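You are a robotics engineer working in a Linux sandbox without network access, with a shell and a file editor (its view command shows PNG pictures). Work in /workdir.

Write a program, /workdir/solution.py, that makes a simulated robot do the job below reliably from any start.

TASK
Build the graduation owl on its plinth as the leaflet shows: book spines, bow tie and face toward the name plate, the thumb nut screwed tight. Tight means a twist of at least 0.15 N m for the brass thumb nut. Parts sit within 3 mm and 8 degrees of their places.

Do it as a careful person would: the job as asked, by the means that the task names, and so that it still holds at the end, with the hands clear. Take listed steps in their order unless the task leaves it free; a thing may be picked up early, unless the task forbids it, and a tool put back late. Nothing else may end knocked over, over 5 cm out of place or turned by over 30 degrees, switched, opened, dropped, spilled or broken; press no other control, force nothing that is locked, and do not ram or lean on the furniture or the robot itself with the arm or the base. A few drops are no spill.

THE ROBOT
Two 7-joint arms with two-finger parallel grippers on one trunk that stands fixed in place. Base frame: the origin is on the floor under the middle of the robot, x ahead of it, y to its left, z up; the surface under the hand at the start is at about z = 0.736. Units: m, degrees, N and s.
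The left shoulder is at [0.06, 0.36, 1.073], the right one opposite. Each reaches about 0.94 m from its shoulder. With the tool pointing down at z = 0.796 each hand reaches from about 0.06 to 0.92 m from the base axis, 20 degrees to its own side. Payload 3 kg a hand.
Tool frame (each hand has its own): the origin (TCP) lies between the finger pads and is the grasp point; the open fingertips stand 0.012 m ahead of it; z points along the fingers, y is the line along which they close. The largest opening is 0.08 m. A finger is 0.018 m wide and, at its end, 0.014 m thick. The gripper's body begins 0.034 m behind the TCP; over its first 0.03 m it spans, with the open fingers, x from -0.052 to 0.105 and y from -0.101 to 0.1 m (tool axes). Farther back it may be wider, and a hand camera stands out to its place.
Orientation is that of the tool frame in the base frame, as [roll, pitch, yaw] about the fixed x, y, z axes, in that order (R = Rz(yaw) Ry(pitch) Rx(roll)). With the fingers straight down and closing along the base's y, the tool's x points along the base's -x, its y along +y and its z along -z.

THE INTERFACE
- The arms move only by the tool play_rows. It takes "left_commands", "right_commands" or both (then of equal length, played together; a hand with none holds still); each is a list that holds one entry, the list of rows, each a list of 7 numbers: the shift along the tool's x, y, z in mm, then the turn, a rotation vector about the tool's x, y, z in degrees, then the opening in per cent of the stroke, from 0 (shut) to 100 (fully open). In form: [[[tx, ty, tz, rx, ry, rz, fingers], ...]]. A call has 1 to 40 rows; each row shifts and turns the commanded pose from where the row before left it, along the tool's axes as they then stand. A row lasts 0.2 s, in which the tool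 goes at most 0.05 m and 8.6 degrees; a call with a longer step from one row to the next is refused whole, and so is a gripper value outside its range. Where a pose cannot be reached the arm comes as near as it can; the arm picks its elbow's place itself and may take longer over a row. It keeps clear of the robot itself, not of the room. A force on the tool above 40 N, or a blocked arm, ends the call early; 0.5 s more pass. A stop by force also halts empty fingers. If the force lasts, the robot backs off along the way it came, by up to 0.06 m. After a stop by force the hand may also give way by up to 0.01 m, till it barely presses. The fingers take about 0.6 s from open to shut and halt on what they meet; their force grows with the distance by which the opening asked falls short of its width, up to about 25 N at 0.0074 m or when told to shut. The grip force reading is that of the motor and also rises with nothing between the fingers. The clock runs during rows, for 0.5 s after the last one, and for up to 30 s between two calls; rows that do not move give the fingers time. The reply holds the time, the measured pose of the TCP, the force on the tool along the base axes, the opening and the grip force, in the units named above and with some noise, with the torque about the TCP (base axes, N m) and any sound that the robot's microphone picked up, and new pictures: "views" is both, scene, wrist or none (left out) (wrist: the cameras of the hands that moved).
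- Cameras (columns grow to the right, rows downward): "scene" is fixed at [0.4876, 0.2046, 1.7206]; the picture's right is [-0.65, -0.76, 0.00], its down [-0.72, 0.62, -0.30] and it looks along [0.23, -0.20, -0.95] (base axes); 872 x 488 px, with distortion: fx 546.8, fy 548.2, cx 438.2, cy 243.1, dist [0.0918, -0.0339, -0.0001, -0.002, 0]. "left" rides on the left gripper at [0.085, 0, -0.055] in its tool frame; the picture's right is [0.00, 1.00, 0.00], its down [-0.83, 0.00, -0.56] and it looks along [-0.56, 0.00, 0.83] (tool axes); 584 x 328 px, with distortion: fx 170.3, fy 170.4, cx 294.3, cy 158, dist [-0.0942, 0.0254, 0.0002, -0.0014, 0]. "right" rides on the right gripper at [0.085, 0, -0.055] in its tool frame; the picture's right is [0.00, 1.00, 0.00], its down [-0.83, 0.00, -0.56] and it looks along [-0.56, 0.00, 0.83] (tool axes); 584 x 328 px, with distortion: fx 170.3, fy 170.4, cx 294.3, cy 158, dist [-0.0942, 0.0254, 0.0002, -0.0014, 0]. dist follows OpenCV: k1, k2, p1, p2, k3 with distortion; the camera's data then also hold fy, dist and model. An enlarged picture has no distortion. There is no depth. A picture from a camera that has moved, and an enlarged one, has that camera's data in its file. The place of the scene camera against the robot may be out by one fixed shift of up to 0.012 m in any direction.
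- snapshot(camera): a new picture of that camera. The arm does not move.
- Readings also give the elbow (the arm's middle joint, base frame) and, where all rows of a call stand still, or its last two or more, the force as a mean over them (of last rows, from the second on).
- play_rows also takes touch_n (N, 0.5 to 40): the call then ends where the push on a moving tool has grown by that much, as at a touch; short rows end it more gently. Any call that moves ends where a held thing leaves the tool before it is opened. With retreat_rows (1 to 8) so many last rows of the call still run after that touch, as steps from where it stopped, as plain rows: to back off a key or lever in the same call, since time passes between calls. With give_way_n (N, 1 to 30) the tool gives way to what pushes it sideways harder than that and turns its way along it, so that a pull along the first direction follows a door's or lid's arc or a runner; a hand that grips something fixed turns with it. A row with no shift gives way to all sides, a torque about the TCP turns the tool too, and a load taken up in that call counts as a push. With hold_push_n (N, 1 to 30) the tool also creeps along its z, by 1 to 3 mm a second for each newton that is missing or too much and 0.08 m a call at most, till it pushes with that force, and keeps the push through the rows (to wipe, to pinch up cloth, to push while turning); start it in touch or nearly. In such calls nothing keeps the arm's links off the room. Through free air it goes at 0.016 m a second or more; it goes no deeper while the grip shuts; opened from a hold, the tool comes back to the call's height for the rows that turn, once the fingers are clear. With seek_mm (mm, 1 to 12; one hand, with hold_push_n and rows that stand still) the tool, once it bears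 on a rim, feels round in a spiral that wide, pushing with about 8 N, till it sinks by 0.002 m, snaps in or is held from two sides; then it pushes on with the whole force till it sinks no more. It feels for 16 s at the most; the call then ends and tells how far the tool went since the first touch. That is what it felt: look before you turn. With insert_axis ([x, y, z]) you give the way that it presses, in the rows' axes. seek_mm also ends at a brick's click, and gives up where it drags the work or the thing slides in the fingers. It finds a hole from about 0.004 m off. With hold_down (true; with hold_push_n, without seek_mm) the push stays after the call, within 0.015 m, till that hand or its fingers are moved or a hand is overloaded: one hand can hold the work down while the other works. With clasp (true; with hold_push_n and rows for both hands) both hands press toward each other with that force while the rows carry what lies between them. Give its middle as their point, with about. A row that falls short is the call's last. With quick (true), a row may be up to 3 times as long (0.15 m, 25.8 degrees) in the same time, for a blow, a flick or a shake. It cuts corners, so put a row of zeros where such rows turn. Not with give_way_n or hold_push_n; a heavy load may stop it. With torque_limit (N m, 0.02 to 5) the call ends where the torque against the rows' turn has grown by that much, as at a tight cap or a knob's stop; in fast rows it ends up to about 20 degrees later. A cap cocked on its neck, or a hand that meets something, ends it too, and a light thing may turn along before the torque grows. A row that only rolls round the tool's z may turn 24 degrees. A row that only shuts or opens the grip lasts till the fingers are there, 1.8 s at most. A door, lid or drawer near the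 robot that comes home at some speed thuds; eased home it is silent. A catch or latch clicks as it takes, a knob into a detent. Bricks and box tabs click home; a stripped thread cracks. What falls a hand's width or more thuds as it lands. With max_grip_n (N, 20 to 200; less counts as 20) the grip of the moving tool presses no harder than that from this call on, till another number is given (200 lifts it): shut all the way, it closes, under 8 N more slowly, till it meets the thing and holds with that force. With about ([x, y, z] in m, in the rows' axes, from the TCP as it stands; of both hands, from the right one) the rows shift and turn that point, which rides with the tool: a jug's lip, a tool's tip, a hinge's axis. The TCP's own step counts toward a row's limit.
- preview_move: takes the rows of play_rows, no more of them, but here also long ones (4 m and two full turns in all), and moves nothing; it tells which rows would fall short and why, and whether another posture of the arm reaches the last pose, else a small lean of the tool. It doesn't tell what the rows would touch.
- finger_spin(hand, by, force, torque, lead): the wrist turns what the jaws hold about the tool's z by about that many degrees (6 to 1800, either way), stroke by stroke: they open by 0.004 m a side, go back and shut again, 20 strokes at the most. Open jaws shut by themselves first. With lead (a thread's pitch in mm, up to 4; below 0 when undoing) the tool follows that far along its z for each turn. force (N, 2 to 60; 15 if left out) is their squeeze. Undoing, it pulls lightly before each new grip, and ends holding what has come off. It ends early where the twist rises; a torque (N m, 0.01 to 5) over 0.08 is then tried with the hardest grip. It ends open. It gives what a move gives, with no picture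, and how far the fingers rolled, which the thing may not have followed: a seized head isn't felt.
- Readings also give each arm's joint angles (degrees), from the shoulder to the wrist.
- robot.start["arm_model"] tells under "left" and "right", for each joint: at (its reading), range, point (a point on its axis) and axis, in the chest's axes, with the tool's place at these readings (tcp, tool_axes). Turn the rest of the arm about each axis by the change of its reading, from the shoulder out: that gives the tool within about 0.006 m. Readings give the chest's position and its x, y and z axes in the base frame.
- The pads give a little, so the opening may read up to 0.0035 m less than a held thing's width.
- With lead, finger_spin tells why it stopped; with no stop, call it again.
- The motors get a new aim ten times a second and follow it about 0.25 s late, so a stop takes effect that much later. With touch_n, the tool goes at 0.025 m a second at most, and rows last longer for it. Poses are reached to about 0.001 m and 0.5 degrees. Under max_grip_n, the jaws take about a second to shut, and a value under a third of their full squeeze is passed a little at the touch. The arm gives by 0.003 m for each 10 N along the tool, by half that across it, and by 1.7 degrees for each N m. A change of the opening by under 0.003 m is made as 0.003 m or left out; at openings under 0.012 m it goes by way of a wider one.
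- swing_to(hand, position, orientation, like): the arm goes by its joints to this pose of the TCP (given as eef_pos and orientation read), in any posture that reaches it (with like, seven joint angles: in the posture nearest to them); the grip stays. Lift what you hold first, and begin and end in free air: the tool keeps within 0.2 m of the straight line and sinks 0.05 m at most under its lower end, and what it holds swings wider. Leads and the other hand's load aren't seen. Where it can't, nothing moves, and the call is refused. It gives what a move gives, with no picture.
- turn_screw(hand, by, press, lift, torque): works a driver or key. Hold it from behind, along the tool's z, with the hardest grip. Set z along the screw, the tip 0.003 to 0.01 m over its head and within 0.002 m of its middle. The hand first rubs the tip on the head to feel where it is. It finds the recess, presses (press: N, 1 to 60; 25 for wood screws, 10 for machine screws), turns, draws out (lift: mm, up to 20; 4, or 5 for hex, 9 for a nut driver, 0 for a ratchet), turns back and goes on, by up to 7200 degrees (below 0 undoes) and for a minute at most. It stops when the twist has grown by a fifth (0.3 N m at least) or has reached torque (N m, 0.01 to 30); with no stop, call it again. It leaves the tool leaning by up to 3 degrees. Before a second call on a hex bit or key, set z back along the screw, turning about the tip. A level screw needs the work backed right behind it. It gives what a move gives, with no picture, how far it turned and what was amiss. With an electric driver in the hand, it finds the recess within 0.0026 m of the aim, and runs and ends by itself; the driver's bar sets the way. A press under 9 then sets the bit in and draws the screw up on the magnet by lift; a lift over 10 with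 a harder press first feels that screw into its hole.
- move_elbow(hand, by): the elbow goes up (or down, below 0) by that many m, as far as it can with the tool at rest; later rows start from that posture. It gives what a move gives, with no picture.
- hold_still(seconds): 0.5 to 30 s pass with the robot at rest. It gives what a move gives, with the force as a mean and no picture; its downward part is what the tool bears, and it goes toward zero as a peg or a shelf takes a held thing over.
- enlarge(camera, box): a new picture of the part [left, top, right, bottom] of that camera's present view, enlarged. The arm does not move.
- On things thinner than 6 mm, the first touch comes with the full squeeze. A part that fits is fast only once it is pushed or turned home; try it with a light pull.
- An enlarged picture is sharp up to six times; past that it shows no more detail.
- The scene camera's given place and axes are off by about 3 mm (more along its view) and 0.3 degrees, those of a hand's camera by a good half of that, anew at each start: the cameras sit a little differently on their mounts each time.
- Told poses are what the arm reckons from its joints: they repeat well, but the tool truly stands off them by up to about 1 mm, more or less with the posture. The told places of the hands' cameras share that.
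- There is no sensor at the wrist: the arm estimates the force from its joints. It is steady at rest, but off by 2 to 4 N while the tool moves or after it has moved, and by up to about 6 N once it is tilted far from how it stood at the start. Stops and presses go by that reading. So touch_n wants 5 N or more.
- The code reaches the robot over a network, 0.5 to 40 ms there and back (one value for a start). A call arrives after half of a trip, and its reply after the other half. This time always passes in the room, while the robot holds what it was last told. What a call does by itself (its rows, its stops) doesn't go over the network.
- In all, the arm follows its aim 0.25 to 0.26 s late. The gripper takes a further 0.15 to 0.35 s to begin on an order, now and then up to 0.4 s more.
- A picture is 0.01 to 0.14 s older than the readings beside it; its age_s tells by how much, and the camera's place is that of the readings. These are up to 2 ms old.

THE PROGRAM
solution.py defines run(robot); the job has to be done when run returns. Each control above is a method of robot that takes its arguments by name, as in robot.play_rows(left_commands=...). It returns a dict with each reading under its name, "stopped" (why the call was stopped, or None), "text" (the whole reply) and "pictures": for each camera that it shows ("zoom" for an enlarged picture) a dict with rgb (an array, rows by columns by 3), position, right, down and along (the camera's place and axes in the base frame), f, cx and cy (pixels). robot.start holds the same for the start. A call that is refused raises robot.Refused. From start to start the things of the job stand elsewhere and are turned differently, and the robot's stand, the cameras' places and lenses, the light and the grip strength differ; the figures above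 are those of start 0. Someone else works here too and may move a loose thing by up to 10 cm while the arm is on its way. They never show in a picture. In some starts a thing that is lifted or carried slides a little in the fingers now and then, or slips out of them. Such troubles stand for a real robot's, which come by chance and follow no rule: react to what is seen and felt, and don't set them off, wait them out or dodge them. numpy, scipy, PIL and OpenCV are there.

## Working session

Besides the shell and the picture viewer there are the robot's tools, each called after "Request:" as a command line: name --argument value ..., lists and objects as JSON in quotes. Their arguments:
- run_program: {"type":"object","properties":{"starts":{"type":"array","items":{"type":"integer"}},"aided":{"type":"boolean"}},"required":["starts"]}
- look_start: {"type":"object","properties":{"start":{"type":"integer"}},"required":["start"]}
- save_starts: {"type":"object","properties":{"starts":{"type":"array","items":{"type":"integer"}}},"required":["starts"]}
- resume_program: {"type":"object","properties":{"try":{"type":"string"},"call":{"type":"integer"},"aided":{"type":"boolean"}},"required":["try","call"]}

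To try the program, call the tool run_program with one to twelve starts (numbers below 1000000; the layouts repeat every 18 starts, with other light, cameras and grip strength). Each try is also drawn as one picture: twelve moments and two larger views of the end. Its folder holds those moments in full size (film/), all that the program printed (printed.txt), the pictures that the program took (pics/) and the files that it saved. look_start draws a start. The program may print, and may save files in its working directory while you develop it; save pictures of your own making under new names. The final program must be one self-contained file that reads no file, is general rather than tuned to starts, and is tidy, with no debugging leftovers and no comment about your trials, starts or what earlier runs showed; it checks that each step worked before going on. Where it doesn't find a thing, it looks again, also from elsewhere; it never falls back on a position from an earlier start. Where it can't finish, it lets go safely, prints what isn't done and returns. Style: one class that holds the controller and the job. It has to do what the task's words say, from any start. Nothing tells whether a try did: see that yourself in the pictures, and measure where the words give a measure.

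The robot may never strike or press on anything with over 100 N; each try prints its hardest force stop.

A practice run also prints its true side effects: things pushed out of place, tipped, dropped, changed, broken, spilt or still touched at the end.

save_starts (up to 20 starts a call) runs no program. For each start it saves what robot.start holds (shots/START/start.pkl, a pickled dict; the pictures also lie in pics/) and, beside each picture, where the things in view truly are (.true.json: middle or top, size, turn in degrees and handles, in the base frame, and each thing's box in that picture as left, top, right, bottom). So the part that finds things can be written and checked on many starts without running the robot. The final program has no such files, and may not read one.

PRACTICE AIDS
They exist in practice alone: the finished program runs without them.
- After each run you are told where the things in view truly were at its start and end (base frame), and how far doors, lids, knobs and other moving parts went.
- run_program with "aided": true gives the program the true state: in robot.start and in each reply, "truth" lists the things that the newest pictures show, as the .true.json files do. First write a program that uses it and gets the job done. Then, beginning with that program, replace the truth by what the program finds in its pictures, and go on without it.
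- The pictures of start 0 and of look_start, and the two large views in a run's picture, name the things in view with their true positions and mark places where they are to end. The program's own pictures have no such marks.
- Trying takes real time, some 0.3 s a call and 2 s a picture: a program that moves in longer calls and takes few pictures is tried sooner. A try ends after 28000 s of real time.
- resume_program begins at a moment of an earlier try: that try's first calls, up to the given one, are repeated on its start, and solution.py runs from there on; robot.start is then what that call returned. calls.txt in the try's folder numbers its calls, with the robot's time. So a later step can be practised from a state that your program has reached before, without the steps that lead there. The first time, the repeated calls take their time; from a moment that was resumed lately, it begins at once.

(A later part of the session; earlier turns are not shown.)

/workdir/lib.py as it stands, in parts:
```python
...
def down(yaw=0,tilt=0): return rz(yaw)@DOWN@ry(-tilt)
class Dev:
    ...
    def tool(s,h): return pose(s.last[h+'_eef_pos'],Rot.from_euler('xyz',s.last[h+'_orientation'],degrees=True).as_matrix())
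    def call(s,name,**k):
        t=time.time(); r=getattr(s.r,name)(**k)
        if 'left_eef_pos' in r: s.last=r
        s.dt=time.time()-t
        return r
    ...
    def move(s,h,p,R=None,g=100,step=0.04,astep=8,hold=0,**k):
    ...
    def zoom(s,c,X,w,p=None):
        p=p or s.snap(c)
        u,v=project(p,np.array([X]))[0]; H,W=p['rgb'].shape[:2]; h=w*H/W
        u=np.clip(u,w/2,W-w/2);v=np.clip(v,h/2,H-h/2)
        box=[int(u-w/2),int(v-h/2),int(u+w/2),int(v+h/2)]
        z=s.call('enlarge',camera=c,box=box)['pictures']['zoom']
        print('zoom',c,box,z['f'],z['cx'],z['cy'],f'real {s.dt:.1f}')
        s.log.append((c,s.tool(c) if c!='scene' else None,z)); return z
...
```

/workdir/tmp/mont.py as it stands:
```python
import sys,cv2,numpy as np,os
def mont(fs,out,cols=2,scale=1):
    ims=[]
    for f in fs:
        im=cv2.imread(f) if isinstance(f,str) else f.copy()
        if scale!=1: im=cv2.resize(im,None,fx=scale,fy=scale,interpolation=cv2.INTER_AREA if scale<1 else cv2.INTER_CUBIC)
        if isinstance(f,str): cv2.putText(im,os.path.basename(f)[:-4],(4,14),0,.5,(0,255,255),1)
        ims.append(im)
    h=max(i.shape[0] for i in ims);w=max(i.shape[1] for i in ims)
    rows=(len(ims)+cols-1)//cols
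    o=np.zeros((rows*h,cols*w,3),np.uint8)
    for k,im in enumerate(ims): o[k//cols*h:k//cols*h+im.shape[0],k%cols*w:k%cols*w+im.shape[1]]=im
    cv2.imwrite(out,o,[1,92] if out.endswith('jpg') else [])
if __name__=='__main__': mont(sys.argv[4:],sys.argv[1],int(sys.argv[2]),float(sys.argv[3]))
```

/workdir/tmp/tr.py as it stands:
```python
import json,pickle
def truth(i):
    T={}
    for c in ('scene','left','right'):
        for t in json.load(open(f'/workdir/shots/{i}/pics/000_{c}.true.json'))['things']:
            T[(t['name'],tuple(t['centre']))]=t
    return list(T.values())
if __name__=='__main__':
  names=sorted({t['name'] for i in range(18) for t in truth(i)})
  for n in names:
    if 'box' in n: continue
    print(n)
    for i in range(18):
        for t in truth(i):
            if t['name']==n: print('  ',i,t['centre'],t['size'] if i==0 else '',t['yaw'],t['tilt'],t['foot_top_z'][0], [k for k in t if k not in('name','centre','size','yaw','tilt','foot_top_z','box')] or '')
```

```bash
cd /workdir; cat > tmp/short.sh <<'E'
sed "s/ real [0-9.]* \(left\|right\)//; s/ M \[[^]]*\]//; s/\(op [0-9.]* [0-9.]*\) \[[^]]*\]/\1/; s/'stops so far[^']*'//; s/ None \[\]//; s/'size': \[[^]]*\], //; s/; the commanded pose now.*got//" "$@" | cut -c1-300
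E
sh tmp/short.sh runs/007_start9/printed.txt | head -48; python3 tmp/mont.py tmp/a.jpg 3 0.8 runs/007_start9/pics/*zoom.png; python3 -c "
import pickle,numpy as np
r=pickle.load(open('runs/006_start9/res.pkl','rb'))
for n,e in r.items():
    e=np.array(e);print(f'{n:14}',e[::2].mean(0).round(2),e[::2].std(0).round(2),e[1::2].mean(0).round(2),e[1::2].std(0).round(2))"
```

```text
move [0.8   0.178 0.96 ]  t=2.3 [0.7994, 0.1783, 0.96] [-179.9, -0.1, 134.0] F [1.0, -0.3, 0.4] op 0.0322 0.1
move [0.8   0.178 0.96 ]  t=3.0 [0.8008, 0.1785, 0.9597] [-179.9, 0.1, 134.1] F [0.7, -0.7, 0.2] op 0.0322 0.0
move [0.8   0.178 0.9  ]  t=3.9 [0.8003, 0.1776, 0.9006] [180.0, 0.1, 134.1] F [1.2, 1.1, 1.7] op 0.0322 0.1
grip 0  t=5.2 [0.8002, 0.1778, 0.9001] [179.9, 0.0, 134.1] F [1.0, 1.4, 1.1] op 0.01 22.6
move [0.8   0.178 0.91 ]  t=5.9 [0.7999, 0.1779, 0.9101] [-180.0, 0.1, 134.1] F [0.9, 0.5, -3.7] op 0.01 23.2
move [0.73 0.17 0.91]  t=7.2 [0.7304, 0.17, 0.9101] [179.7, -0.3, 164.0] F [1.1, 0.3, -2.3] op 0.01 22.9
move [0.73 0.17 0.91]  t=7.9 [0.7295, 0.1698, 0.9097] [-179.9, 0.1, 163.9] F [0.3, -0.6, -2.1] op 0.01 22.1
move [0.73  0.17  0.898]  t=8.9 [0.7303, 0.1697, 0.8998] [-179.9, 0.2, 163.9] F [-0.2, -2.1, 5.2] op 0.01 22.8
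grip 50  t=10.6 [0.7303, 0.1698, 0.8999] [-179.9, 0.1, 163.9] F [0.6, -0.5, 1.4] op 0.04 0.0
move [0.7303 0.1698 1.    ]  t=11.7 [0.73, 0.1706, 0.999] [180.0, 0.1, 163.9] F [0.1, 0.1, -0.1] op 0.04 0.1
red wooden book
move [0.554 0.433 0.98 ]  t=13.8 [0.5541, 0.4328, 0.9796] [-179.7, 0.2, -168.0] F [1.3, -0.7, 0.0] op 0.08 0.0
move [0.554  0.433  0.7845]  t=15.3 [0.5533, 0.4343, 0.7853] [179.7, -0.2, -168.0] F [-0.6, 0.2, 0.1] op 0.08 0.0
move [0.554  0.433  0.7845]  t=16.0 [0.5539, 0.4322, 0.7837] [179.7, -0.2, -168.0] F [-0.6, 1.2, 0.0] op 0.08 0.0
move [0.554  0.433  0.7445]  t=16.9 [0.5539, 0.4333, 0.7443] [-179.8, -0.1, -168.0] F [1.5, 1.0, 1.7] op 0.08 0.1
move [0.554  0.433  0.7445]  t=17.6 [0.5539, 0.433, 0.7442] [-179.9, 0.4, -168.0] F [1.5, 0.8, 1.3] op 0.08 0.1
grip 0  t=19.4 [0.5539, 0.4331, 0.7443] [-179.9, 0.4, -168.0] F [1.9, 1.1, 1.3] op 0.0555 23.2
move [0.554 0.433 0.99 ]  t=21.3 [0.5543, 0.4331, 0.9907] [-179.9, 0.1, -168.0] F [-0.3, 0.9, -1.4] op 0.0555 23.1
move [0.7303 0.1698 0.99  ]  t=24.8 [0.7306, 0.1693, 0.9887] [180.0, 0.1, 74.3] F [0.7, 1.8, -0.1] op 0.0555 22.5
move [0.7303 0.1698 0.9455]  t=25.7 [0.7299, 0.1698, 0.9455] [-179.9, 0.0, 73.6] F [0.3, -0.2, 1.2] op 0.0555 23.1
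move [0.7303 0.1698 0.9455]  t=26.4 [0.7299, 0.1701, 0.9453] [-179.9, 0.0, 74.1] F [0.7, 0.1, 0.5] op 0.0555 23.1
zoom left [129, 85, 459, 270] 275.2 290.8 128.7 real 0.3
move [0.7303 0.1698 0.897 ]  t=28.9 [0.7306, 0.1698, 0.897] [-179.9, 0.0, 74.1] F [1.6, 0.3, 1.6] op 0.0555 23.4
grip 100  t=30.2 [0.7306, 0.1698, 0.897] [-179.9, 0.0, 74.1] F [1.6, -0.5, 1.6] op 0.0796 0.1 None ['heard: thud']
move [0.7303 0.1698 0.98  ]  t=31.3 [0.7301, 0.1694, 0.9803] [180.0, 0.0, 73.7] F [0.3, 0.7, -1.2] op 0.0796 0.0
   TRUE {'name': 'red wooden book', 'centre': [0.729, 0.169, 0.753], 'yaw': -105.0, 'tilt': 0, 'foot_top_z': [0.745, 0.761]}
   TRUE {'name': 'owl plinth', 'centre': [0.729, 0.169, 0.829], 'yaw': -106.0, 'tilt': 0, 'foot_top_z': [0.731, 0.928]}
green wooden book
move [0.713 0.283 0.98 ]  t=34.6 [0.7131, 0.283, 0.9806] [180.0, 0.1, -175.8] F [-0.2, -0.5, -0.2] op 0.0796 0.1
move [0.713  0.283  0.7845]  t=36.1 [0.7132, 0.2832, 0.7854] [180.0, 0.1, -176.0] F [-0.2, 0.2, 0.5] op 0.0796 0.1
move [0.713  0.283  0.7845]  t=36.8 [0.7129, 0.2833, 0.7836] [180.0, 0.1, -176.0] F [0.1, 0.3, 0.6] op 0.0796 0.1
move [0.713  0.283  0.7445]  t=37.8 [0.712, 0.282, 0.7574] [-179.9, -0.1, -176.0] F [0.7, 0.2, 0.4] op 0.0796 0.1 stopped in row 2 (left hand): the force on the tool passed its limit at 56 N (the readings are from after the stop); the commanded pose is now the measured one [, 'stopped in row 2 (left
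move [0.713  0.283  0.7445]  t=38.5 [0.7128, 0.2823, 0.7558] [-178.2, -0.1, -176.9] F [-13.8, 1.0, 23.5] op 0.0793 0.1
grip 0  t=40.7 [0.7167, 0.2803, 0.7561] [-178.1, 0.5, -176.0] F [0.7, -3.3, 20.4] op 0.053 23.1
move [0.713 0.283 0.99 ]  t=42.4 [0.7121, 0.2787, 0.9781] [178.1, -0.3, -176.0] F [1.1, -0.2, 0.0] op 0.053 22.8
move [0.7303 0.1698 0.99  ]  t=44.8 [0.7303, 0.1689, 0.99] [179.8, 0.0, -106.2] F [-0.2, 1.6, 0.0] op 0.053 23.1
move [0.7303 0.1698 0.9455]  t=45.7 [0.7311, 0.17, 0.9508] [-179.9, 0.1, -105.7] F [-2.0, 1.9, 11.3] op 0.053 22.9
move [0.7303 0.1698 0.9455]  t=46.4 [0.7306, 0.17, 0.9504] [-179.6, 0.1, -105.7] F [-2.0, 1.9, 18.6] op 0.053 22.2
zoom left [129, 81, 459, 266] 275.2 290.8 135.9 real 0.2
move [0.7303 0.1698 0.897 ]  t=47.4 [0.7307, 0.1701, 0.9503] [-179.8, -0.2, -105.7] F [1.4, 0.5, 1.2] op 0.053 22.8 stopped in row 1 (left hand): the force on the tool changed by as much as was asked"]
grip 100  t=48.7 [0.7294, 0.1703, 0.9503] [179.8, 0.2, -106.2] F [1.9, 0.7, 0.0] op 0.08 0.1 None ['heard: thud', ]
move [0.7303 0.1698 0.98  ]  t=49.4 [0.7312, 0.1703, 0.9797] [-179.8, -0.2, -105.7] F [0.5, 0.5, -0.1] op 0.08 0.1
   TRUE {'name': 'green wooden book', 'centre': [0.741, 0.05, 0.749], 'yaw': 84.0, 'tilt': 15, 'foot_top_z': [0.731, 0.767]}
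   TRUE {'name': 'owl plinth', 'centre': [0.734, 0.175, 0.829], 'yaw': -106.0, 'tilt': 0, 'foot_top_z': [0.731, 0.928]}
blue wooden book
move [0.582 0.283 0.98 ]  t=54.0 [0.5819, 0.2832, 0.9806] [180.0, 0.0, 97.8] F [1.9, -0.1, -0.2] op 0.08 0.1
move [0.582  0.283  0.7845]  t=55.5 [0.5812, 0.2827, 0.7845] [-179.9, 0.0, 97.9] F [0.5, 0.6, 0.4] op 0.08 0.0
move [0.582  0.283  0.7845]  t=56.2 [0.5821, 0.2836, 0.7844] [180.0, 0.1, 98.4] F [0.2, 0.0, 0.2] op 0.08 0.1
a move         [ 0.61  0.81 -0.34] [0.29 0.32 0.46] [ 0.24  0.17 -0.15] [0.37 0.35 0.36]
a +1           [ 0.47  0.86 -0.27] [0.21 0.26 0.3 ] [ 0.08  0.15 -0.12] [0.29 0.24 0.25]
a +2           [ 0.51  0.84 -0.22] [0.18 0.25 0.36] [ 0.08  0.16 -0.15] [0.29 0.25 0.25]
a +long        [ 0.49  0.85 -0.22] [0.19 0.26 0.32] [ 0.08  0.15 -0.15] [0.29 0.24 0.25]
a down2 slow   [ 0.47  0.85 -0.49] [0.32 0.38 0.33] [ 0.19  0.13 -0.21] [0.17 0.32 0.39]
a down4 slow   [ 0.42  0.85 -0.12] [0.3  0.34 0.48] [ 0.19  0.06 -0.05] [0.17 0.27 0.35]
a down6 slow   [ 0.34  0.82 -0.12] [0.32 0.31 0.5 ] [ 0.14  0.11 -0.13] [0.29 0.21 0.33]
b ease         [ 0.44  0.73 -0.14] [0.29 0.26 0.34] [ 0.32  0.11 -0.2 ] [0.19 0.42 0.38]
b down4 fast   [ 0.43  0.62 -0.35] [0.38 0.28 0.49] [ 0.26  0.23 -0.2 ] [0.2  0.35 0.31]
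b down8 fast   [ 0.57  0.67 -0.15] [0.3  0.31 0.38] [0.27 0.16 0.03] [0.32 0.29 0.28]
c spiral       [ 0.4   0.68 -0.36] [0.16 0.36 0.28] [ 0.21 -0.14 -0.1 ] [0.33 0.34 0.27]
c +1           [ 0.39  0.7  -0.37] [0.16 0.34 0.3 ] [ 0.21 -0.12 -0.12] [0.36 0.32 0.27]
d corr0        [0.24 0.02 0.09] [0.42 0.34 0.31] [ 0.22 -0.07  0.11] [0.35 0.4  0.26]
d corr1        [-0.26  0.   -0.11] [0.3  0.43 0.37] [ 0.04  0.21 -0.03] [0.53 0.45 0.65]
d corr2        [ 0.24 -0.12  0.2 ] [0.4  0.31 0.43] [-0.28  0.07 -0.05] [0.46 0.35 0.5 ]
```

View /workdir/tmp/a.jpg

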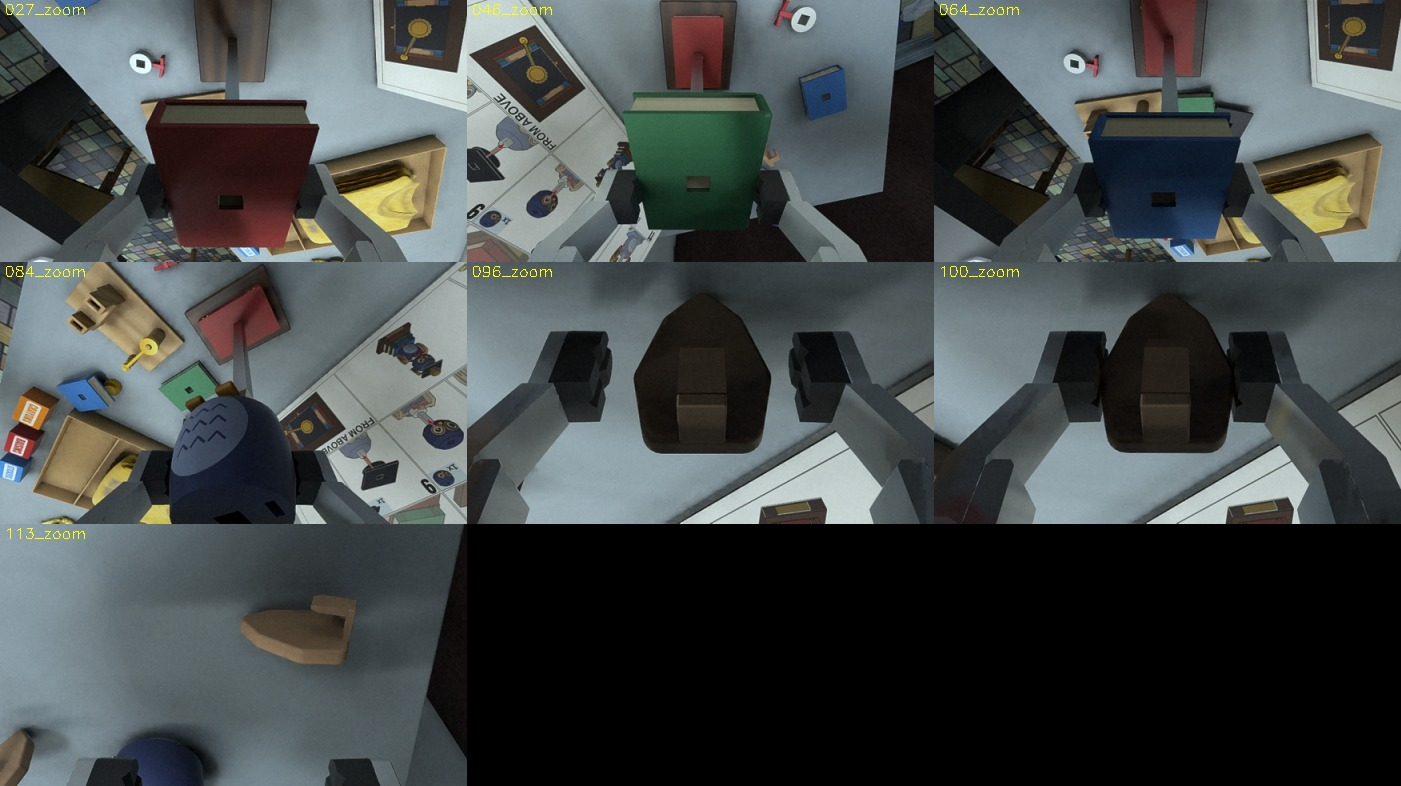

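Request:
save_starts --starts '[18,19,20,21,22,23,24,25,26,27,28,29,30,31,32,33,34,35]'

```text
shots/18: start.pkl, pics/000_scene.true.json, pics/000_right.true.json, pics/000_left.true.json
shots/19: start.pkl, pics/000_scene.true.json, pics/000_right.true.json, pics/000_left.true.json
shots/20: start.pkl, pics/000_scene.true.json, pics/000_right.true.json, pics/000_left.true.json
shots/21: start.pkl, pics/000_scene.true.json, pics/000_right.true.json, pics/000_left.true.json
shots/22: start.pkl, pics/000_scene.true.json, pics/000_right.true.json, pics/000_left.true.json
shots/23: start.pkl, pics/000_scene.true.json, pics/000_right.true.json, pics/000_left.true.json
shots/24: start.pkl, pics/000_scene.true.json, pics/000_right.true.json, pics/000_left.true.json
shots/25: start.pkl, pics/000_scene.true.json, pics/000_right.true.json, pics/000_left.true.json
shots/26: start.pkl, pics/000_scene.true.json, pics/000_right.true.json, pics/000_left.true.json
shots/27: start.pkl, pics/000_scene.true.json, pics/000_right.true.json, pics/000_left.true.json
shots/28: start.pkl, pics/000_scene.true.json, pics/000_right.true.json, pics/000_left.true.json
shots/29: start.pkl, pics/000_scene.true.json, pics/000_right.true.json, pics/000_left.true.json
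shots/30: start.pkl, pics/000_scene.true.json, pics/000_right.true.json, pics/000_left.true.json
shots/31: start.pkl, pics/000_scene.true.json, pics/000_right.true.json, pics/000_left.true.json
shots/32: start.pkl, pics/000_scene.true.json, pics/000_right.true.json, pics/000_left.true.json
shots/33: start.pkl, pics/000_scene.true.json, pics/000_right.true.json, pics/000_left.true.json
shots/34: start.pkl, pics/000_scene.true.json, pics/000_right.true.json, pics/000_left.true.json
shots/35: start.pkl, pics/000_scene.true.json, pics/000_right.true.json, pics/000_left.true.json
```

```bash
cd /workdir; python3 - <<'E'
from lib import *
import sys; sys.path.insert(0,'tmp')
from tr import truth
from mont import mont
for i in range(36):
    d=pickle.load(open(f'shots/{i}/start.pkl','rb'))
    s=''
    for h in ('left','right'):
        p=d['pictures'][h];R=Rot.from_euler('xyz',d[h+'_orientation'],degrees=True).as_matrix()
        if h=='left': s+=f" {(R.T@(p['position']-d[h+'_eef_pos'])*1000).round(1)} {(R.T@p['along']).round(3)} {p['rgb'].shape[:2]} k{p['dist'][0]}"
        s+=f" f{p['f']}"
    if i%3==0 or i in(1,2,19,20): print(i,s,d['arm_model']['left']['point'][0],[(t['centre'],t['yaw'],t['tilt']) for t in truth(i) if t['name'] in('owl wing',)])
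mont([f'shots/{i}/pics/000_{"left" if i%2 else "right"}.png' for i in range(16,36)],'tmp/a.jpg',4,0.75)
E
```

```text
0  [ 86.2   0.2 -54.6] [-0.563 -0.001  0.826] (328, 584) k-0.0942 f170.3 f170.3 [0.06, 0.36, 0.0] [([0.828, -0.253, 0.759], 24.0, 0), ([0.802, -0.186, 0.759], -113.0, 0)]
1  [ 86.3   0.1 -54.6] [-0.563 -0.002  0.826] (328, 584) k-0.0942 f170.3 f170.3 [0.06, 0.36, 0.0] [([0.845, -0.069, 0.76], 77.0, 0), ([0.688, 0.209, 0.76], 39.0, 0)]
2  [ 86.2   0.1 -54.5] [-0.564  0.     0.826] (328, 584) k-0.0942 f170.3 f170.3 [0.06, 0.36, 0.0] [([0.634, -0.069, 0.764], 151.0, 0), ([0.856, 0.266, 0.764], 139.0, 0)]
3  [ 86.3   0.3 -54.5] [-0.562 -0.002  0.827] (328, 584) k-0.0942 f170.3 f170.3 [0.06, 0.36, 0.0] [([0.558, -0.056, 0.75], -78.0, 67), ([0.533, -0.157, 0.766], 30.0, 0)]
6  [ 85.8   0.3 -54.4] [-0.562 -0.001  0.827] (328, 584) k-0.0942 f170.3 f170.3 [0.06, 0.36, 0.0] [([0.762, -0.054, 0.765], 144.0, 21), ([0.63, -0.102, 0.766], 70.0, 0)]
9  [ 86.1   0.3 -54.4] [-0.563 -0.002  0.826] (328, 584) k-0.0942 f170.3 f170.3 [0.06, 0.36, 0.0] [([0.669, 0.356, 0.754], 24.0, 0), ([0.774, 0.37, 0.754], -49.0, 0)]
12  [ 86.2   0.2 -54.3] [-0.563 -0.001  0.827] (328, 584) k-0.0942 f170.3 f170.3 [0.06, 0.36, 0.0] [([0.607, 0.057, 0.762], -92.0, 0), ([0.762, 0.01, 0.762], -85.0, 0)]
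15  [ 86.3   0.2 -54.2] [-0.562 -0.001  0.827] (328, 584) k-0.0942 f170.3 f170.3 [0.06, 0.36, 0.0] [([0.601, -0.109, 0.771], -25.0, 0), ([0.625, -0.23, 0.771], -178.0, 0)]
18  [ 86.1   0.1 -54.6] [-0.563 -0.     0.827] (328, 584) k-0.0942 f170.3 f170.3 [0.06, 0.36, 0.0] [([0.836, -0.153, 0.757], 24.0, 0), ([0.809, -0.086, 0.757], -113.0, 0)]
19  [ 86.    0.2 -54.6] [-0.564 -0.001  0.826] (328, 584) k-0.0942 f170.3 f170.3 [0.06, 0.36, 0.0] [([0.845, -0.07, 0.755], 77.0, 0), ([0.689, 0.209, 0.755], 39.0, 0)]
20  [ 86.1   0.2 -54.3] [-0.564 -0.001  0.826] (328, 584) k-0.0942 f170.3 f170.3 [0.06, 0.36, 0.0] [([0.634, -0.069, 0.758], 151.0, 0), ([0.856, 0.266, 0.758], 139.0, 0)]
21  [ 86.1   0.2 -54.7] [-0.563 -0.001  0.827] (328, 584) k-0.0942 f170.3 f170.3 [0.06, 0.36, 0.0] [([0.558, -0.056, 0.756], -78.0, 67), ([0.533, -0.157, 0.772], 30.0, 0)]
24  [ 86.3   0.3 -54.5] [-0.561  0.001  0.828] (328, 584) k-0.0942 f170.3 f170.3 [0.06, 0.36, 0.0] [([0.762, -0.054, 0.772], 144.0, 21), ([0.63, -0.102, 0.773], 70.0, 0)]
27  [ 85.9   0.3 -54.3] [-0.564 -0.001  0.826] (328, 584) k-0.0942 f170.3 f170.3 [0.06, 0.36, 0.0] [([0.669, 0.356, 0.768], 24.0, 0), ([0.774, 0.37, 0.768], -49.0, 0)]
30  [ 86.1   0.  -54.3] [-0.562  0.001  0.827] (328, 584) k-0.0942 f170.3 f170.3 [0.06, 0.36, 0.0] [([0.607, 0.057, 0.767], -92.0, 0), ([0.762, 0.01, 0.767], -85.0, 0)]
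33  [ 86.2   0.2 -54.5] [-0.563 -0.     0.826] (328, 584) k-0.0942 f170.3 f170.3 [0.06, 0.36, 0.0] [([0.601, -0.109, 0.756], -25.0, 0), ([0.625, -0.23, 0.756], -178.0, 0)]
```

View /workdir/tmp/a.jpg

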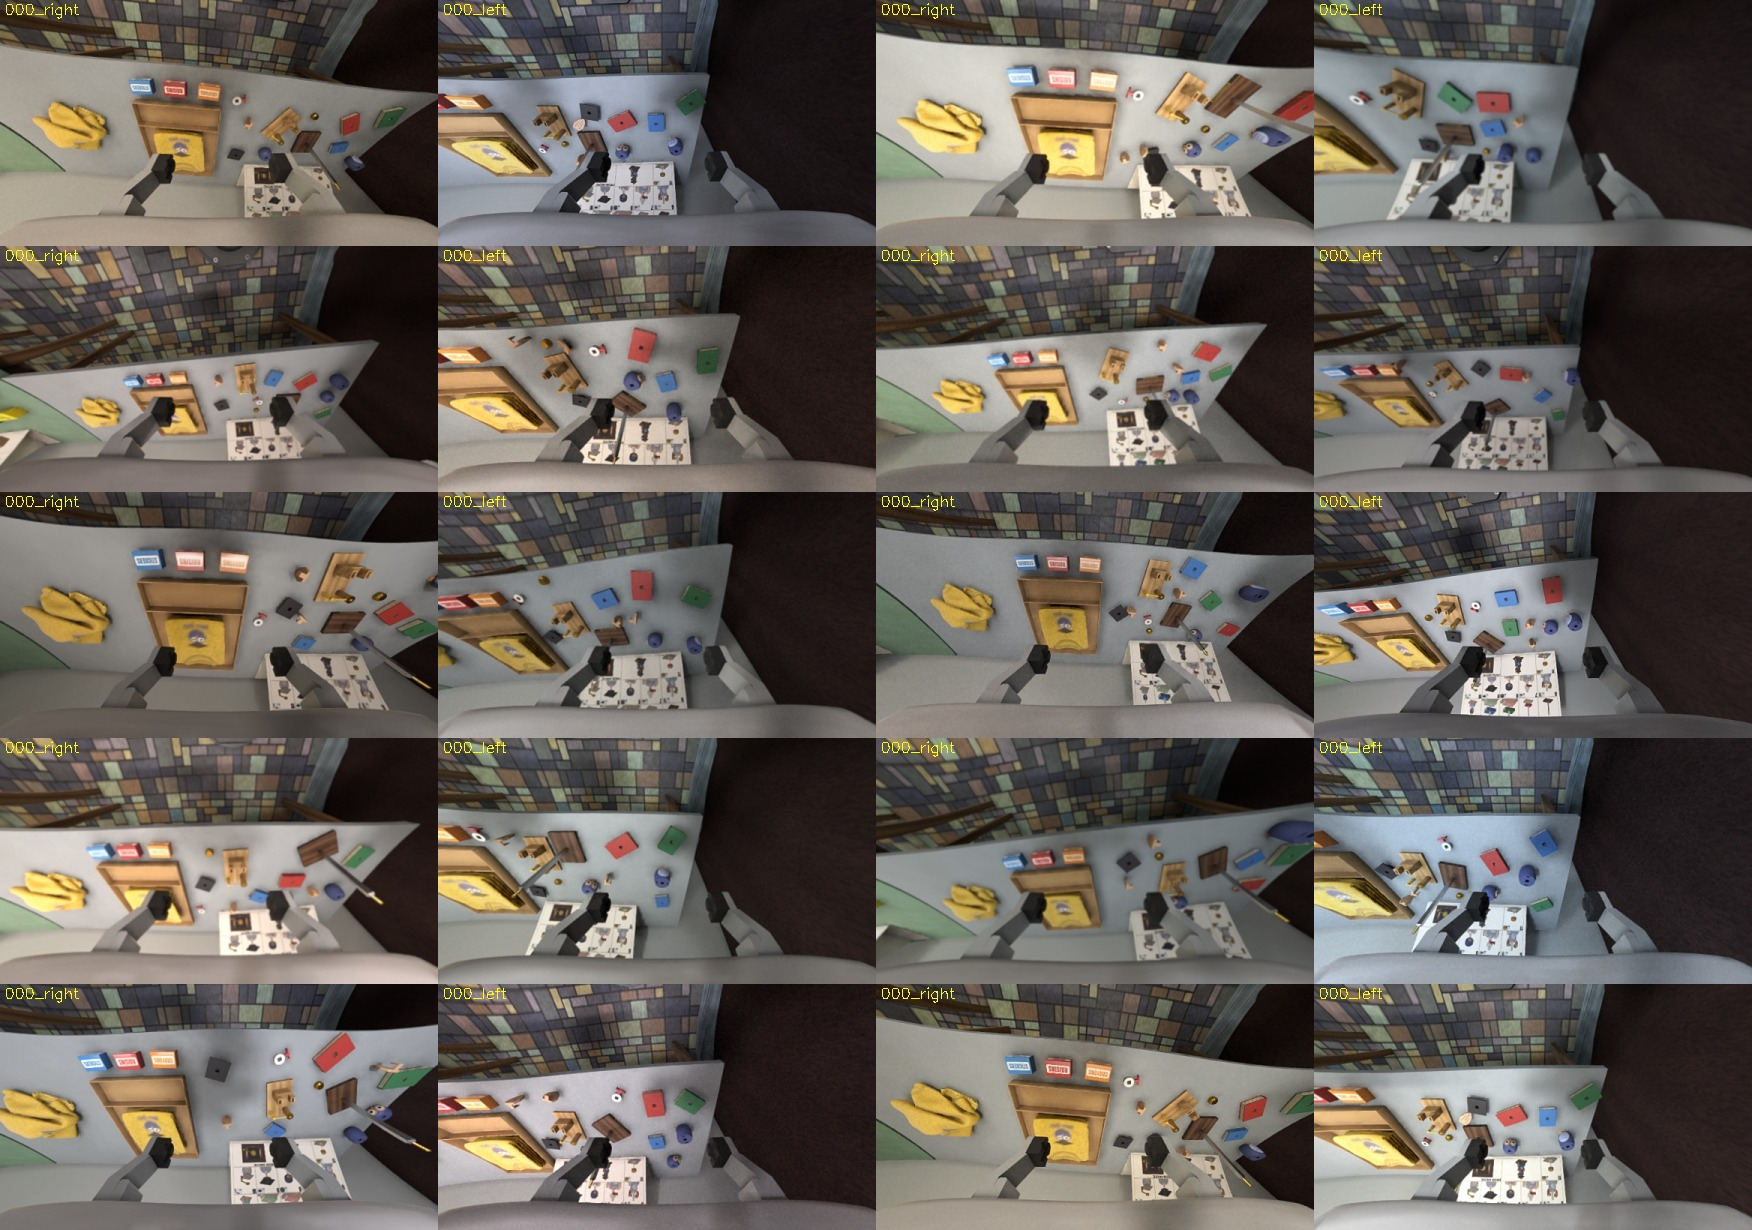

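```bash
cd /workdir; cat > solution.py <<'E'
import sys,io,contextlib; sys.path.insert(0,'/workdir')
from lib import *
def run(robot):
  with contextlib.redirect_stdout(open('log.txt','w')):
    d=Dev(robot); out={'views':[],'truth':{},'fingers':[],'stand':[]}
    def note(r):
        for t in r['truth']: out['truth'][(t['name'],tuple(t['centre']))]=dict(t,t=d.last['t'])
    note(robot.start)
    def view(h):
        r=d.call('snapshot',camera=h);note(r);full=r['pictures'][h];tiles=[]
        for y in (0,112):
            for x in (0,182,364):
                r=d.call('enlarge',camera=h,box=[x,y,x+220,y+124]);note(r);tiles.append(r['pictures']['zoom'])
        out['views'].append((h,d.tool(h),d.last[h+'_opening'],full,tiles))
        st=[t for t in out['truth'].values() if t['name']=='wing stand']
        if st: out['stand'].append((h,d.tool(h),d.zoom(h,st[-1]['centre'],130,full)))
        w=int(90+d.last[h+'_opening']*1900)
        out['fingers'].append((h,d.tool(h),d.last[h+'_opening'],d.zoom(h,d.tool(h)[:3,3],w,full)))
    d.move('left',[0.56,0.42,1.03],down(0));d.move('right',[0.56,-0.32,1.03],down(0))
    view('left');view('right')
    d.move('left',[0.68,0.18,1.03],down(0),g=50);view('left')
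    d.move('left',[0.56,0.42,1.03],down(0))
    d.move('right',[0.68,-0.08,1.03],down(0),g=25);view('right')
    pickle.dump(out,open('survey.pkl','wb'))
E
```

```text
(no output)
```

Request:
run_program --starts '[0,1,2,3,4,5]' --aided true

```text
start 0: the program ran to its end; ended at 10 s after 41 calls; force stops 0; side effects: none; picture: runs/009_start0/film.png
truly, at the start (base frame, m): owl plinth middle [0.615, 0.029, 0.834], turned -21.0 degrees; red wooden book middle [0.643, 0.234, 0.744], turned -7.0 degrees; green wooden book middle [0.613, 0.331, 0.744], turned 68.0 degrees; blue wooden book middle [0.787, 0.116, 0.744], turned 156.0 degrees; owl body middle [0.742, 0.219, 0.762], turned 13.0 degrees; owl wing middle [0.828, -0.253, 0.759], turned 24.0 degrees; owl wing middle [0.802, -0.186, 0.759], turned -113.0 degrees; bow tie collar middle [0.608, -0.247, 0.742], turned -14.0 degrees; owl head middle [0.806, -0.014, 0.756], turned -18.0 degrees; mortarboard middle [0.838, -0.152, 0.744], turned -77.0 degrees; gold tassel middle [0.654, -0.133, 0.772], turned -113.0 degrees; brass thumb nut middle [0.727, 0.01, 0.743], turned -4.0 degrees; crayon box middle [0.571, -0.331, 0.749], turned -97.0 degrees; wing stand middle [0.622, -0.118, 0.765], turned -113.0 degrees; raisin box middle [0.564, -0.426, 0.749], turned -94.0 degrees; sticker box middle [0.557, -0.521, 0.749], turned -91.0 degrees
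truly, at the end (base frame, m): owl plinth middle [0.615, 0.029, 0.834], turned -21.0 degrees; red wooden book middle [0.643, 0.234, 0.744], turned -7.0 degrees; green wooden book middle [0.613, 0.331, 0.744], turned 68.0 degrees; blue wooden book middle [0.787, 0.116, 0.744], turned 156.0 degrees; owl body middle [0.742, 0.219, 0.762], turned 13.0 degrees; owl wing middle [0.828, -0.253, 0.759], turned 24.0 degrees; owl wing middle [0.802, -0.186, 0.759], turned -113.0 degrees; bow tie collar middle [0.608, -0.247, 0.742], turned -14.0 degrees; owl head middle [0.806, -0.014, 0.756], turned -18.0 degrees; mortarboard middle [0.838, -0.152, 0.744], turned -77.0 degrees; gold tassel middle [0.654, -0.133, 0.772], turned -113.0 degrees; brass thumb nut middle [0.727, 0.01, 0.743], turned -4.0 degrees; wing stand middle [0.622, -0.118, 0.765], turned -113.0 degrees; crayon box middle [0.571, -0.331, 0.749], turned -97.0 degrees; owl leaflet middle [1.018, 0.018, 0.868], turned -94.0 degrees

start 1: the program ran to its end; ended at 11 s after 41 calls; force stops 0; side effects: none; picture: runs/009_start1/film.png
truly, at the start (base frame, m): owl plinth middle [0.763, -0.004, 0.835], turned -94.0 degrees; red wooden book middle [0.643, 0.145, 0.745], turned -93.0 degrees; green wooden book middle [0.63, 0.041, 0.745], turned -137.0 degrees; blue wooden book middle [0.732, 0.128, 0.745], turned 101.0 degrees; owl body middle [0.822, 0.158, 0.763], turned -12.0 degrees; owl wing middle [0.845, -0.069, 0.76], turned 77.0 degrees; owl wing middle [0.688, 0.209, 0.76], turned 39.0 degrees; bow tie collar middle [0.629, -0.238, 0.743], turned -156.0 degrees; owl head middle [0.847, 0.25, 0.757], turned 83.0 degrees; mortarboard middle [0.811, -0.124, 0.745],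 turned -105.0 degrees; gold tassel middle [0.652, -0.115, 0.773], turned -122.0 degrees; brass thumb nut middle [0.841, 0.082, 0.744], turned -54.0 degrees; crayon box middle [0.569, -0.372, 0.75], turned -97.0 degrees; wing stand middle [0.622, -0.096, 0.766], turned -122.0 degrees; raisin box middle [0.562, -0.467, 0.75], turned -94.0 degrees
truly, at the end (base frame, m): owl plinth middle [0.763, -0.004, 0.835], turned -94.0 degrees; red wooden book middle [0.643, 0.145, 0.745], turned -93.0 degrees; green wooden book middle [0.63, 0.041, 0.745], turned -137.0 degrees; blue wooden book middle [0.732, 0.128, 0.745], turned 101.0 degrees; owl body middle [0.822, 0.158, 0.763], turned -12.0 degrees; owl wing middle [0.845, -0.069, 0.76], turned 77.0 degrees; owl wing middle [0.688, 0.209, 0.76], turned 39.0 degrees; bow tie collar middle [0.629, -0.238, 0.743], turned -156.0 degrees; owl head middle [0.847, 0.25, 0.757], turned 83.0 degrees; mortarboard middle [0.811, -0.124, 0.745], turned -105.0 degrees; gold tassel middle [0.652, -0.115, 0.773], turned -122.0 degrees; brass thumb nut middle [0.841, 0.082, 0.744], turned -54.0 degrees; wing stand middle [0.622, -0.096, 0.766], turned -122.0 degrees; owl leaflet middle [0.996, -0.037, 0.87], turned -91.0 degrees; crayon box middle [0.569, -0.372, 0.75], turned -97.0 degrees

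start 2: the program ran to its end; ended at 11 s after 41 calls; force stops 0; side effects: none; picture: runs/009_start2/film.png
truly, at the start (base frame, m): owl plinth middle [0.776, 0.243, 0.839], turned 93.0 degrees; red wooden book middle [0.66, 0.286, 0.749], turned 133.0 degrees; green wooden book middle [0.883, 0.474, 0.749], turned 125.0 degrees; blue wooden book middle [0.64, 0.146, 0.749], turned 166.0 degrees; owl body middle [0.645, 0.415, 0.767], turned -173.0 degrees; owl wing middle [0.634, -0.069, 0.764], turned 151.0 degrees; owl wing middle [0.856, 0.266, 0.764], turned 139.0 degrees; bow tie collar middle [0.772, 0.11, 0.747], turned -43.0 degrees; owl head middle [0.743, 0.417, 0.761], turned 99.0 degrees; mortarboard middle [0.797, -0.052, 0.749], turned 114.0 degrees; gold tassel middle [0.675, 0.045, 0.777], turned -80.0 degrees; brass thumb nut middle [0.841, 0.114, 0.748], turned 67.0 degrees; crayon box middle [0.63, -0.215, 0.754], turned -87.0 degrees; wing stand middle [0.64, 0.04, 0.77], turned -80.0 degrees; raisin box middle [0.641, -0.309, 0.754], turned -84.0 degrees; sticker box middle [0.651, -0.404, 0.754], turned -81.0 degrees
truly, at the end (base frame, m): owl plinth middle [0.776, 0.243, 0.839], turned 93.0 degrees; red wooden book middle [0.66, 0.286, 0.749], turned 133.0 degrees; green wooden book middle [0.883, 0.474, 0.749], turned 125.0 degrees; blue wooden book middle [0.64, 0.146, 0.749], turned 166.0 degrees; owl body middle [0.645, 0.415, 0.767], turned -173.0 degrees; owl wing middle [0.634, -0.069, 0.764], turned 151.0 degrees; owl wing middle [0.856, 0.266, 0.764], turned 139.0 degrees; bow tie collar middle [0.772, 0.11, 0.747], turned -43.0 degrees; owl head middle [0.743, 0.417, 0.761], turned 99.0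 degrees; mortarboard middle [0.797, -0.052, 0.749], turned 114.0 degrees; gold tassel middle [0.675, 0.045, 0.777], turned -80.0 degrees; brass thumb nut middle [0.841, 0.114, 0.748], turned 67.0 degrees; wing stand middle [0.64, 0.04, 0.77], turned -80.0 degrees; crayon box middle [0.63, -0.215, 0.754], turned -87.0 degrees; raisin box middle [0.641, -0.309, 0.754], turned -84.0 degrees; folded yellow t-shirt middle [0.909, -0.276, 0.775], turned -82.0 degrees

start 3: the program ran to its end; ended at 11 s after 41 calls; force stops 0; side effects: none; picture: runs/009_start3/film.png
truly, at the start (base frame, m): owl plinth middle [0.798, 0.076, 0.841], turned -137.0 degrees; red wooden book middle [0.566, 0.146, 0.75], turned 162.0 degrees; green wooden book middle [0.612, 0.324, 0.75], turned 8.0 degrees; blue wooden book middle [0.688, 0.213, 0.75], turned -164.0 degrees; owl body middle [0.813, 0.243, 0.768], turned 137.0 degrees; owl wing middle [0.558, -0.056, 0.75], turned -78.0 degrees; owl wing middle [0.533, -0.157, 0.766], turned 30.0 degrees; bow tie collar middle [0.577, 0.027, 0.748], turned -171.0 degrees; owl head middle [0.672, 0.116, 0.762], turned -174.0 degrees; mortarboard middle [0.777, -0.092, 0.75], turned -20.0 degrees; gold tassel middle [0.688, -0.087, 0.778], turned -78.0 degrees; brass thumb nut middle [0.555, -0.111, 0.75], turned -78.0 degrees; crayon box middle [0.584, -0.342, 0.755], turned -90.0 degrees; raisin box middle [0.588, -0.437, 0.755], turned -87.0 degrees; wing stand middle [0.654, -0.093, 0.771], turned -78.0 degrees; sticker box middle [0.592, -0.532, 0.755], turned -84.0 degrees
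truly, at the end (base frame, m): owl plinth middle [0.798, 0.076, 0.841], turned -137.0 degrees; red wooden book middle [0.566, 0.146, 0.75], turned 162.0 degrees; green wooden book middle [0.612, 0.324, 0.75], turned 8.0 degrees; blue wooden book middle [0.688, 0.213, 0.75], turned -164.0 degrees; owl body middle [0.813, 0.243, 0.768], turned 137.0 degrees; owl wing middle [0.558, -0.056, 0.75], turned -78.0 degrees; owl wing middle [0.533, -0.157, 0.766], turned 30.0 degrees; bow tie collar middle [0.577, 0.027, 0.748], turned -171.0 degrees; owl head middle [0.672, 0.116, 0.762], turned -174.0 degrees; mortarboard middle [0.777, -0.092, 0.75], turned -20.0 degrees; gold tassel middle [0.688, -0.087, 0.778], turned -78.0 degrees; brass thumb nut middle [0.555, -0.111, 0.75], turned -78.0 degrees; wing stand middle [0.654, -0.093, 0.771], turned -78.0 degrees; crayon box middle [0.584, -0.342, 0.755], turned -90.0 degrees; owl leaflet middle [0.985, 0.096, 0.875], turned -89.0 degrees

start 4: the program ran to its end; ended at 11 s after 41 calls; force stops 0; side effects: none; picture: runs/009_start4/film.png
truly, at the start (base frame, m): owl plinth middle [0.764, 0.04, 0.837], turned -80.0 degrees; red wooden book middle [0.605, 0.215, 0.747], turned -107.0 degrees; green wooden book middle [0.7, 0.327, 0.747], turned 124.0 degrees; blue wooden book middle [0.722, 0.203, 0.747], turned -75.0 degrees; owl body middle [0.818, 0.236, 0.765], turned -149.0 degrees; owl wing middle [0.572, 0.023, 0.762], turned 84.0 degrees; owl wing middle [0.664, 0.111, 0.762], turned 168.0 degrees; bow tie collar middle [0.86, -0.059, 0.745], turned -166.0 degrees; owl head middle [0.817, 0.15, 0.759], turned 2.0 degrees; mortarboard middle [0.807, -0.171, 0.747], turned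 -42.0 degrees; gold tassel middle [0.698, -0.13, 0.775], turned -106.0 degrees; brass thumb nut middle [0.851, 0.045, 0.746], turned 151.0 degrees; wing stand middle [0.665, -0.119, 0.768], turned -106.0 degrees; crayon box middle [0.62, -0.343, 0.752], turned -89.0 degrees; raisin box middle [0.627, -0.438, 0.752], turned -86.0 degrees
truly, at the end (base frame, m): owl plinth middle [0.764, 0.04, 0.837], turned -80.0 degrees; red wooden book middle [0.605, 0.215, 0.747], turned -107.0 degrees; green wooden book middle [0.7, 0.327, 0.747], turned 124.0 degrees; blue wooden book middle [0.722, 0.203, 0.747], turned -75.0 degrees; owl body middle [0.818, 0.236, 0.765], turned -149.0 degrees; owl wing middle [0.572, 0.023, 0.762], turned 84.0 degrees; owl wing middle [0.664, 0.111, 0.762], turned 168.0 degrees; bow tie collar middle [0.86, -0.059, 0.745], turned -166.0 degrees; owl head middle [0.817, 0.15, 0.759], turned 2.0 degrees; mortarboard middle [0.807, -0.171, 0.747], turned -42.0 degrees; gold tassel middle [0.698, -0.13, 0.775], turned -106.0 degrees; brass thumb nut middle [0.851, 0.045, 0.746], turned 151.0 degrees; wing stand middle [0.665, -0.119, 0.768], turned -106.0 degrees; crayon box middle [0.62, -0.343, 0.752], turned -89.0 degrees; owl leaflet middle [1.012, 0.087, 0.871], turned -85.0 degrees

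start 5: the program ran to its end; ended at 10 s after 41 calls; force stops 0; side effects: none; picture: runs/009_start5/film.png
truly, at the start (base frame, m): owl plinth middle [0.829, 0.19, 0.834], turned 121.0 degrees; red wooden book middle [0.621, 0.284, 0.744], turned 83.0 degrees; green wooden book middle [0.886, 0.49, 0.744], turned 16.0 degrees; blue wooden book middle [0.743, 0.407, 0.744], turned 140.0 degrees; owl body middle [0.618, 0.509, 0.762], turned -3.0 degrees; owl wing middle [0.561, -0.127, 0.759], turned 67.0 degrees; owl wing middle [0.618, 0.339, 0.759], turned 51.0 degrees; bow tie collar middle [0.744, -0.093, 0.742], turned 45.0 degrees; owl head middle [0.859, 0.024, 0.756], turned -175.0 degrees; mortarboard middle [0.595, 0.173, 0.744], turned -135.0 degrees; gold tassel middle [0.667, 0.054, 0.772], turned -69.0 degrees; brass thumb nut middle [0.682, -0.076, 0.743], turned 174.0 degrees; wing stand middle [0.634, 0.042, 0.765], turned -69.0 degrees; crayon box middle [0.6, -0.199, 0.749], turned -91.0 degrees; raisin box middle [0.603, -0.294, 0.749], turned -88.0 degrees
truly, at the end (base frame, m): owl plinth middle [0.829, 0.19, 0.834], turned 121.0 degrees; red wooden book middle [0.621, 0.284, 0.744], turned 83.0 degrees; green wooden book middle [0.886, 0.49, 0.744], turned 16.0 degrees; blue wooden book middle [0.743, 0.407, 0.744], turned 140.0 degrees; owl body middle [0.618, 0.509, 0.762], turned -3.0 degrees; owl wing middle [0.561, -0.127, 0.759], turned 67.0 degrees; owl wing middle [0.618, 0.339, 0.759], turned 51.0 degrees; bow tie collar middle [0.744, -0.093, 0.742], turned 45.0 degrees; owl head middle [0.859, 0.024, 0.756], turned -175.0 degrees; mortarboard middle [0.595, 0.173, 0.744], turned -135.0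 degrees; gold tassel middle [0.667, 0.054, 0.772], turned -69.0 degrees; brass thumb nut middle [0.682, -0.076, 0.743], turned 174.0 degrees; wing stand middle [0.634, 0.042, 0.765], turned -69.0 degrees; crayon box middle [0.6, -0.199, 0.749], turned -91.0 degrees; raisin box middle [0.603, -0.294, 0.749], turned -88.0 degrees; folded yellow t-shirt middle [0.873, -0.282, 0.771], turned -87.0 degrees
```

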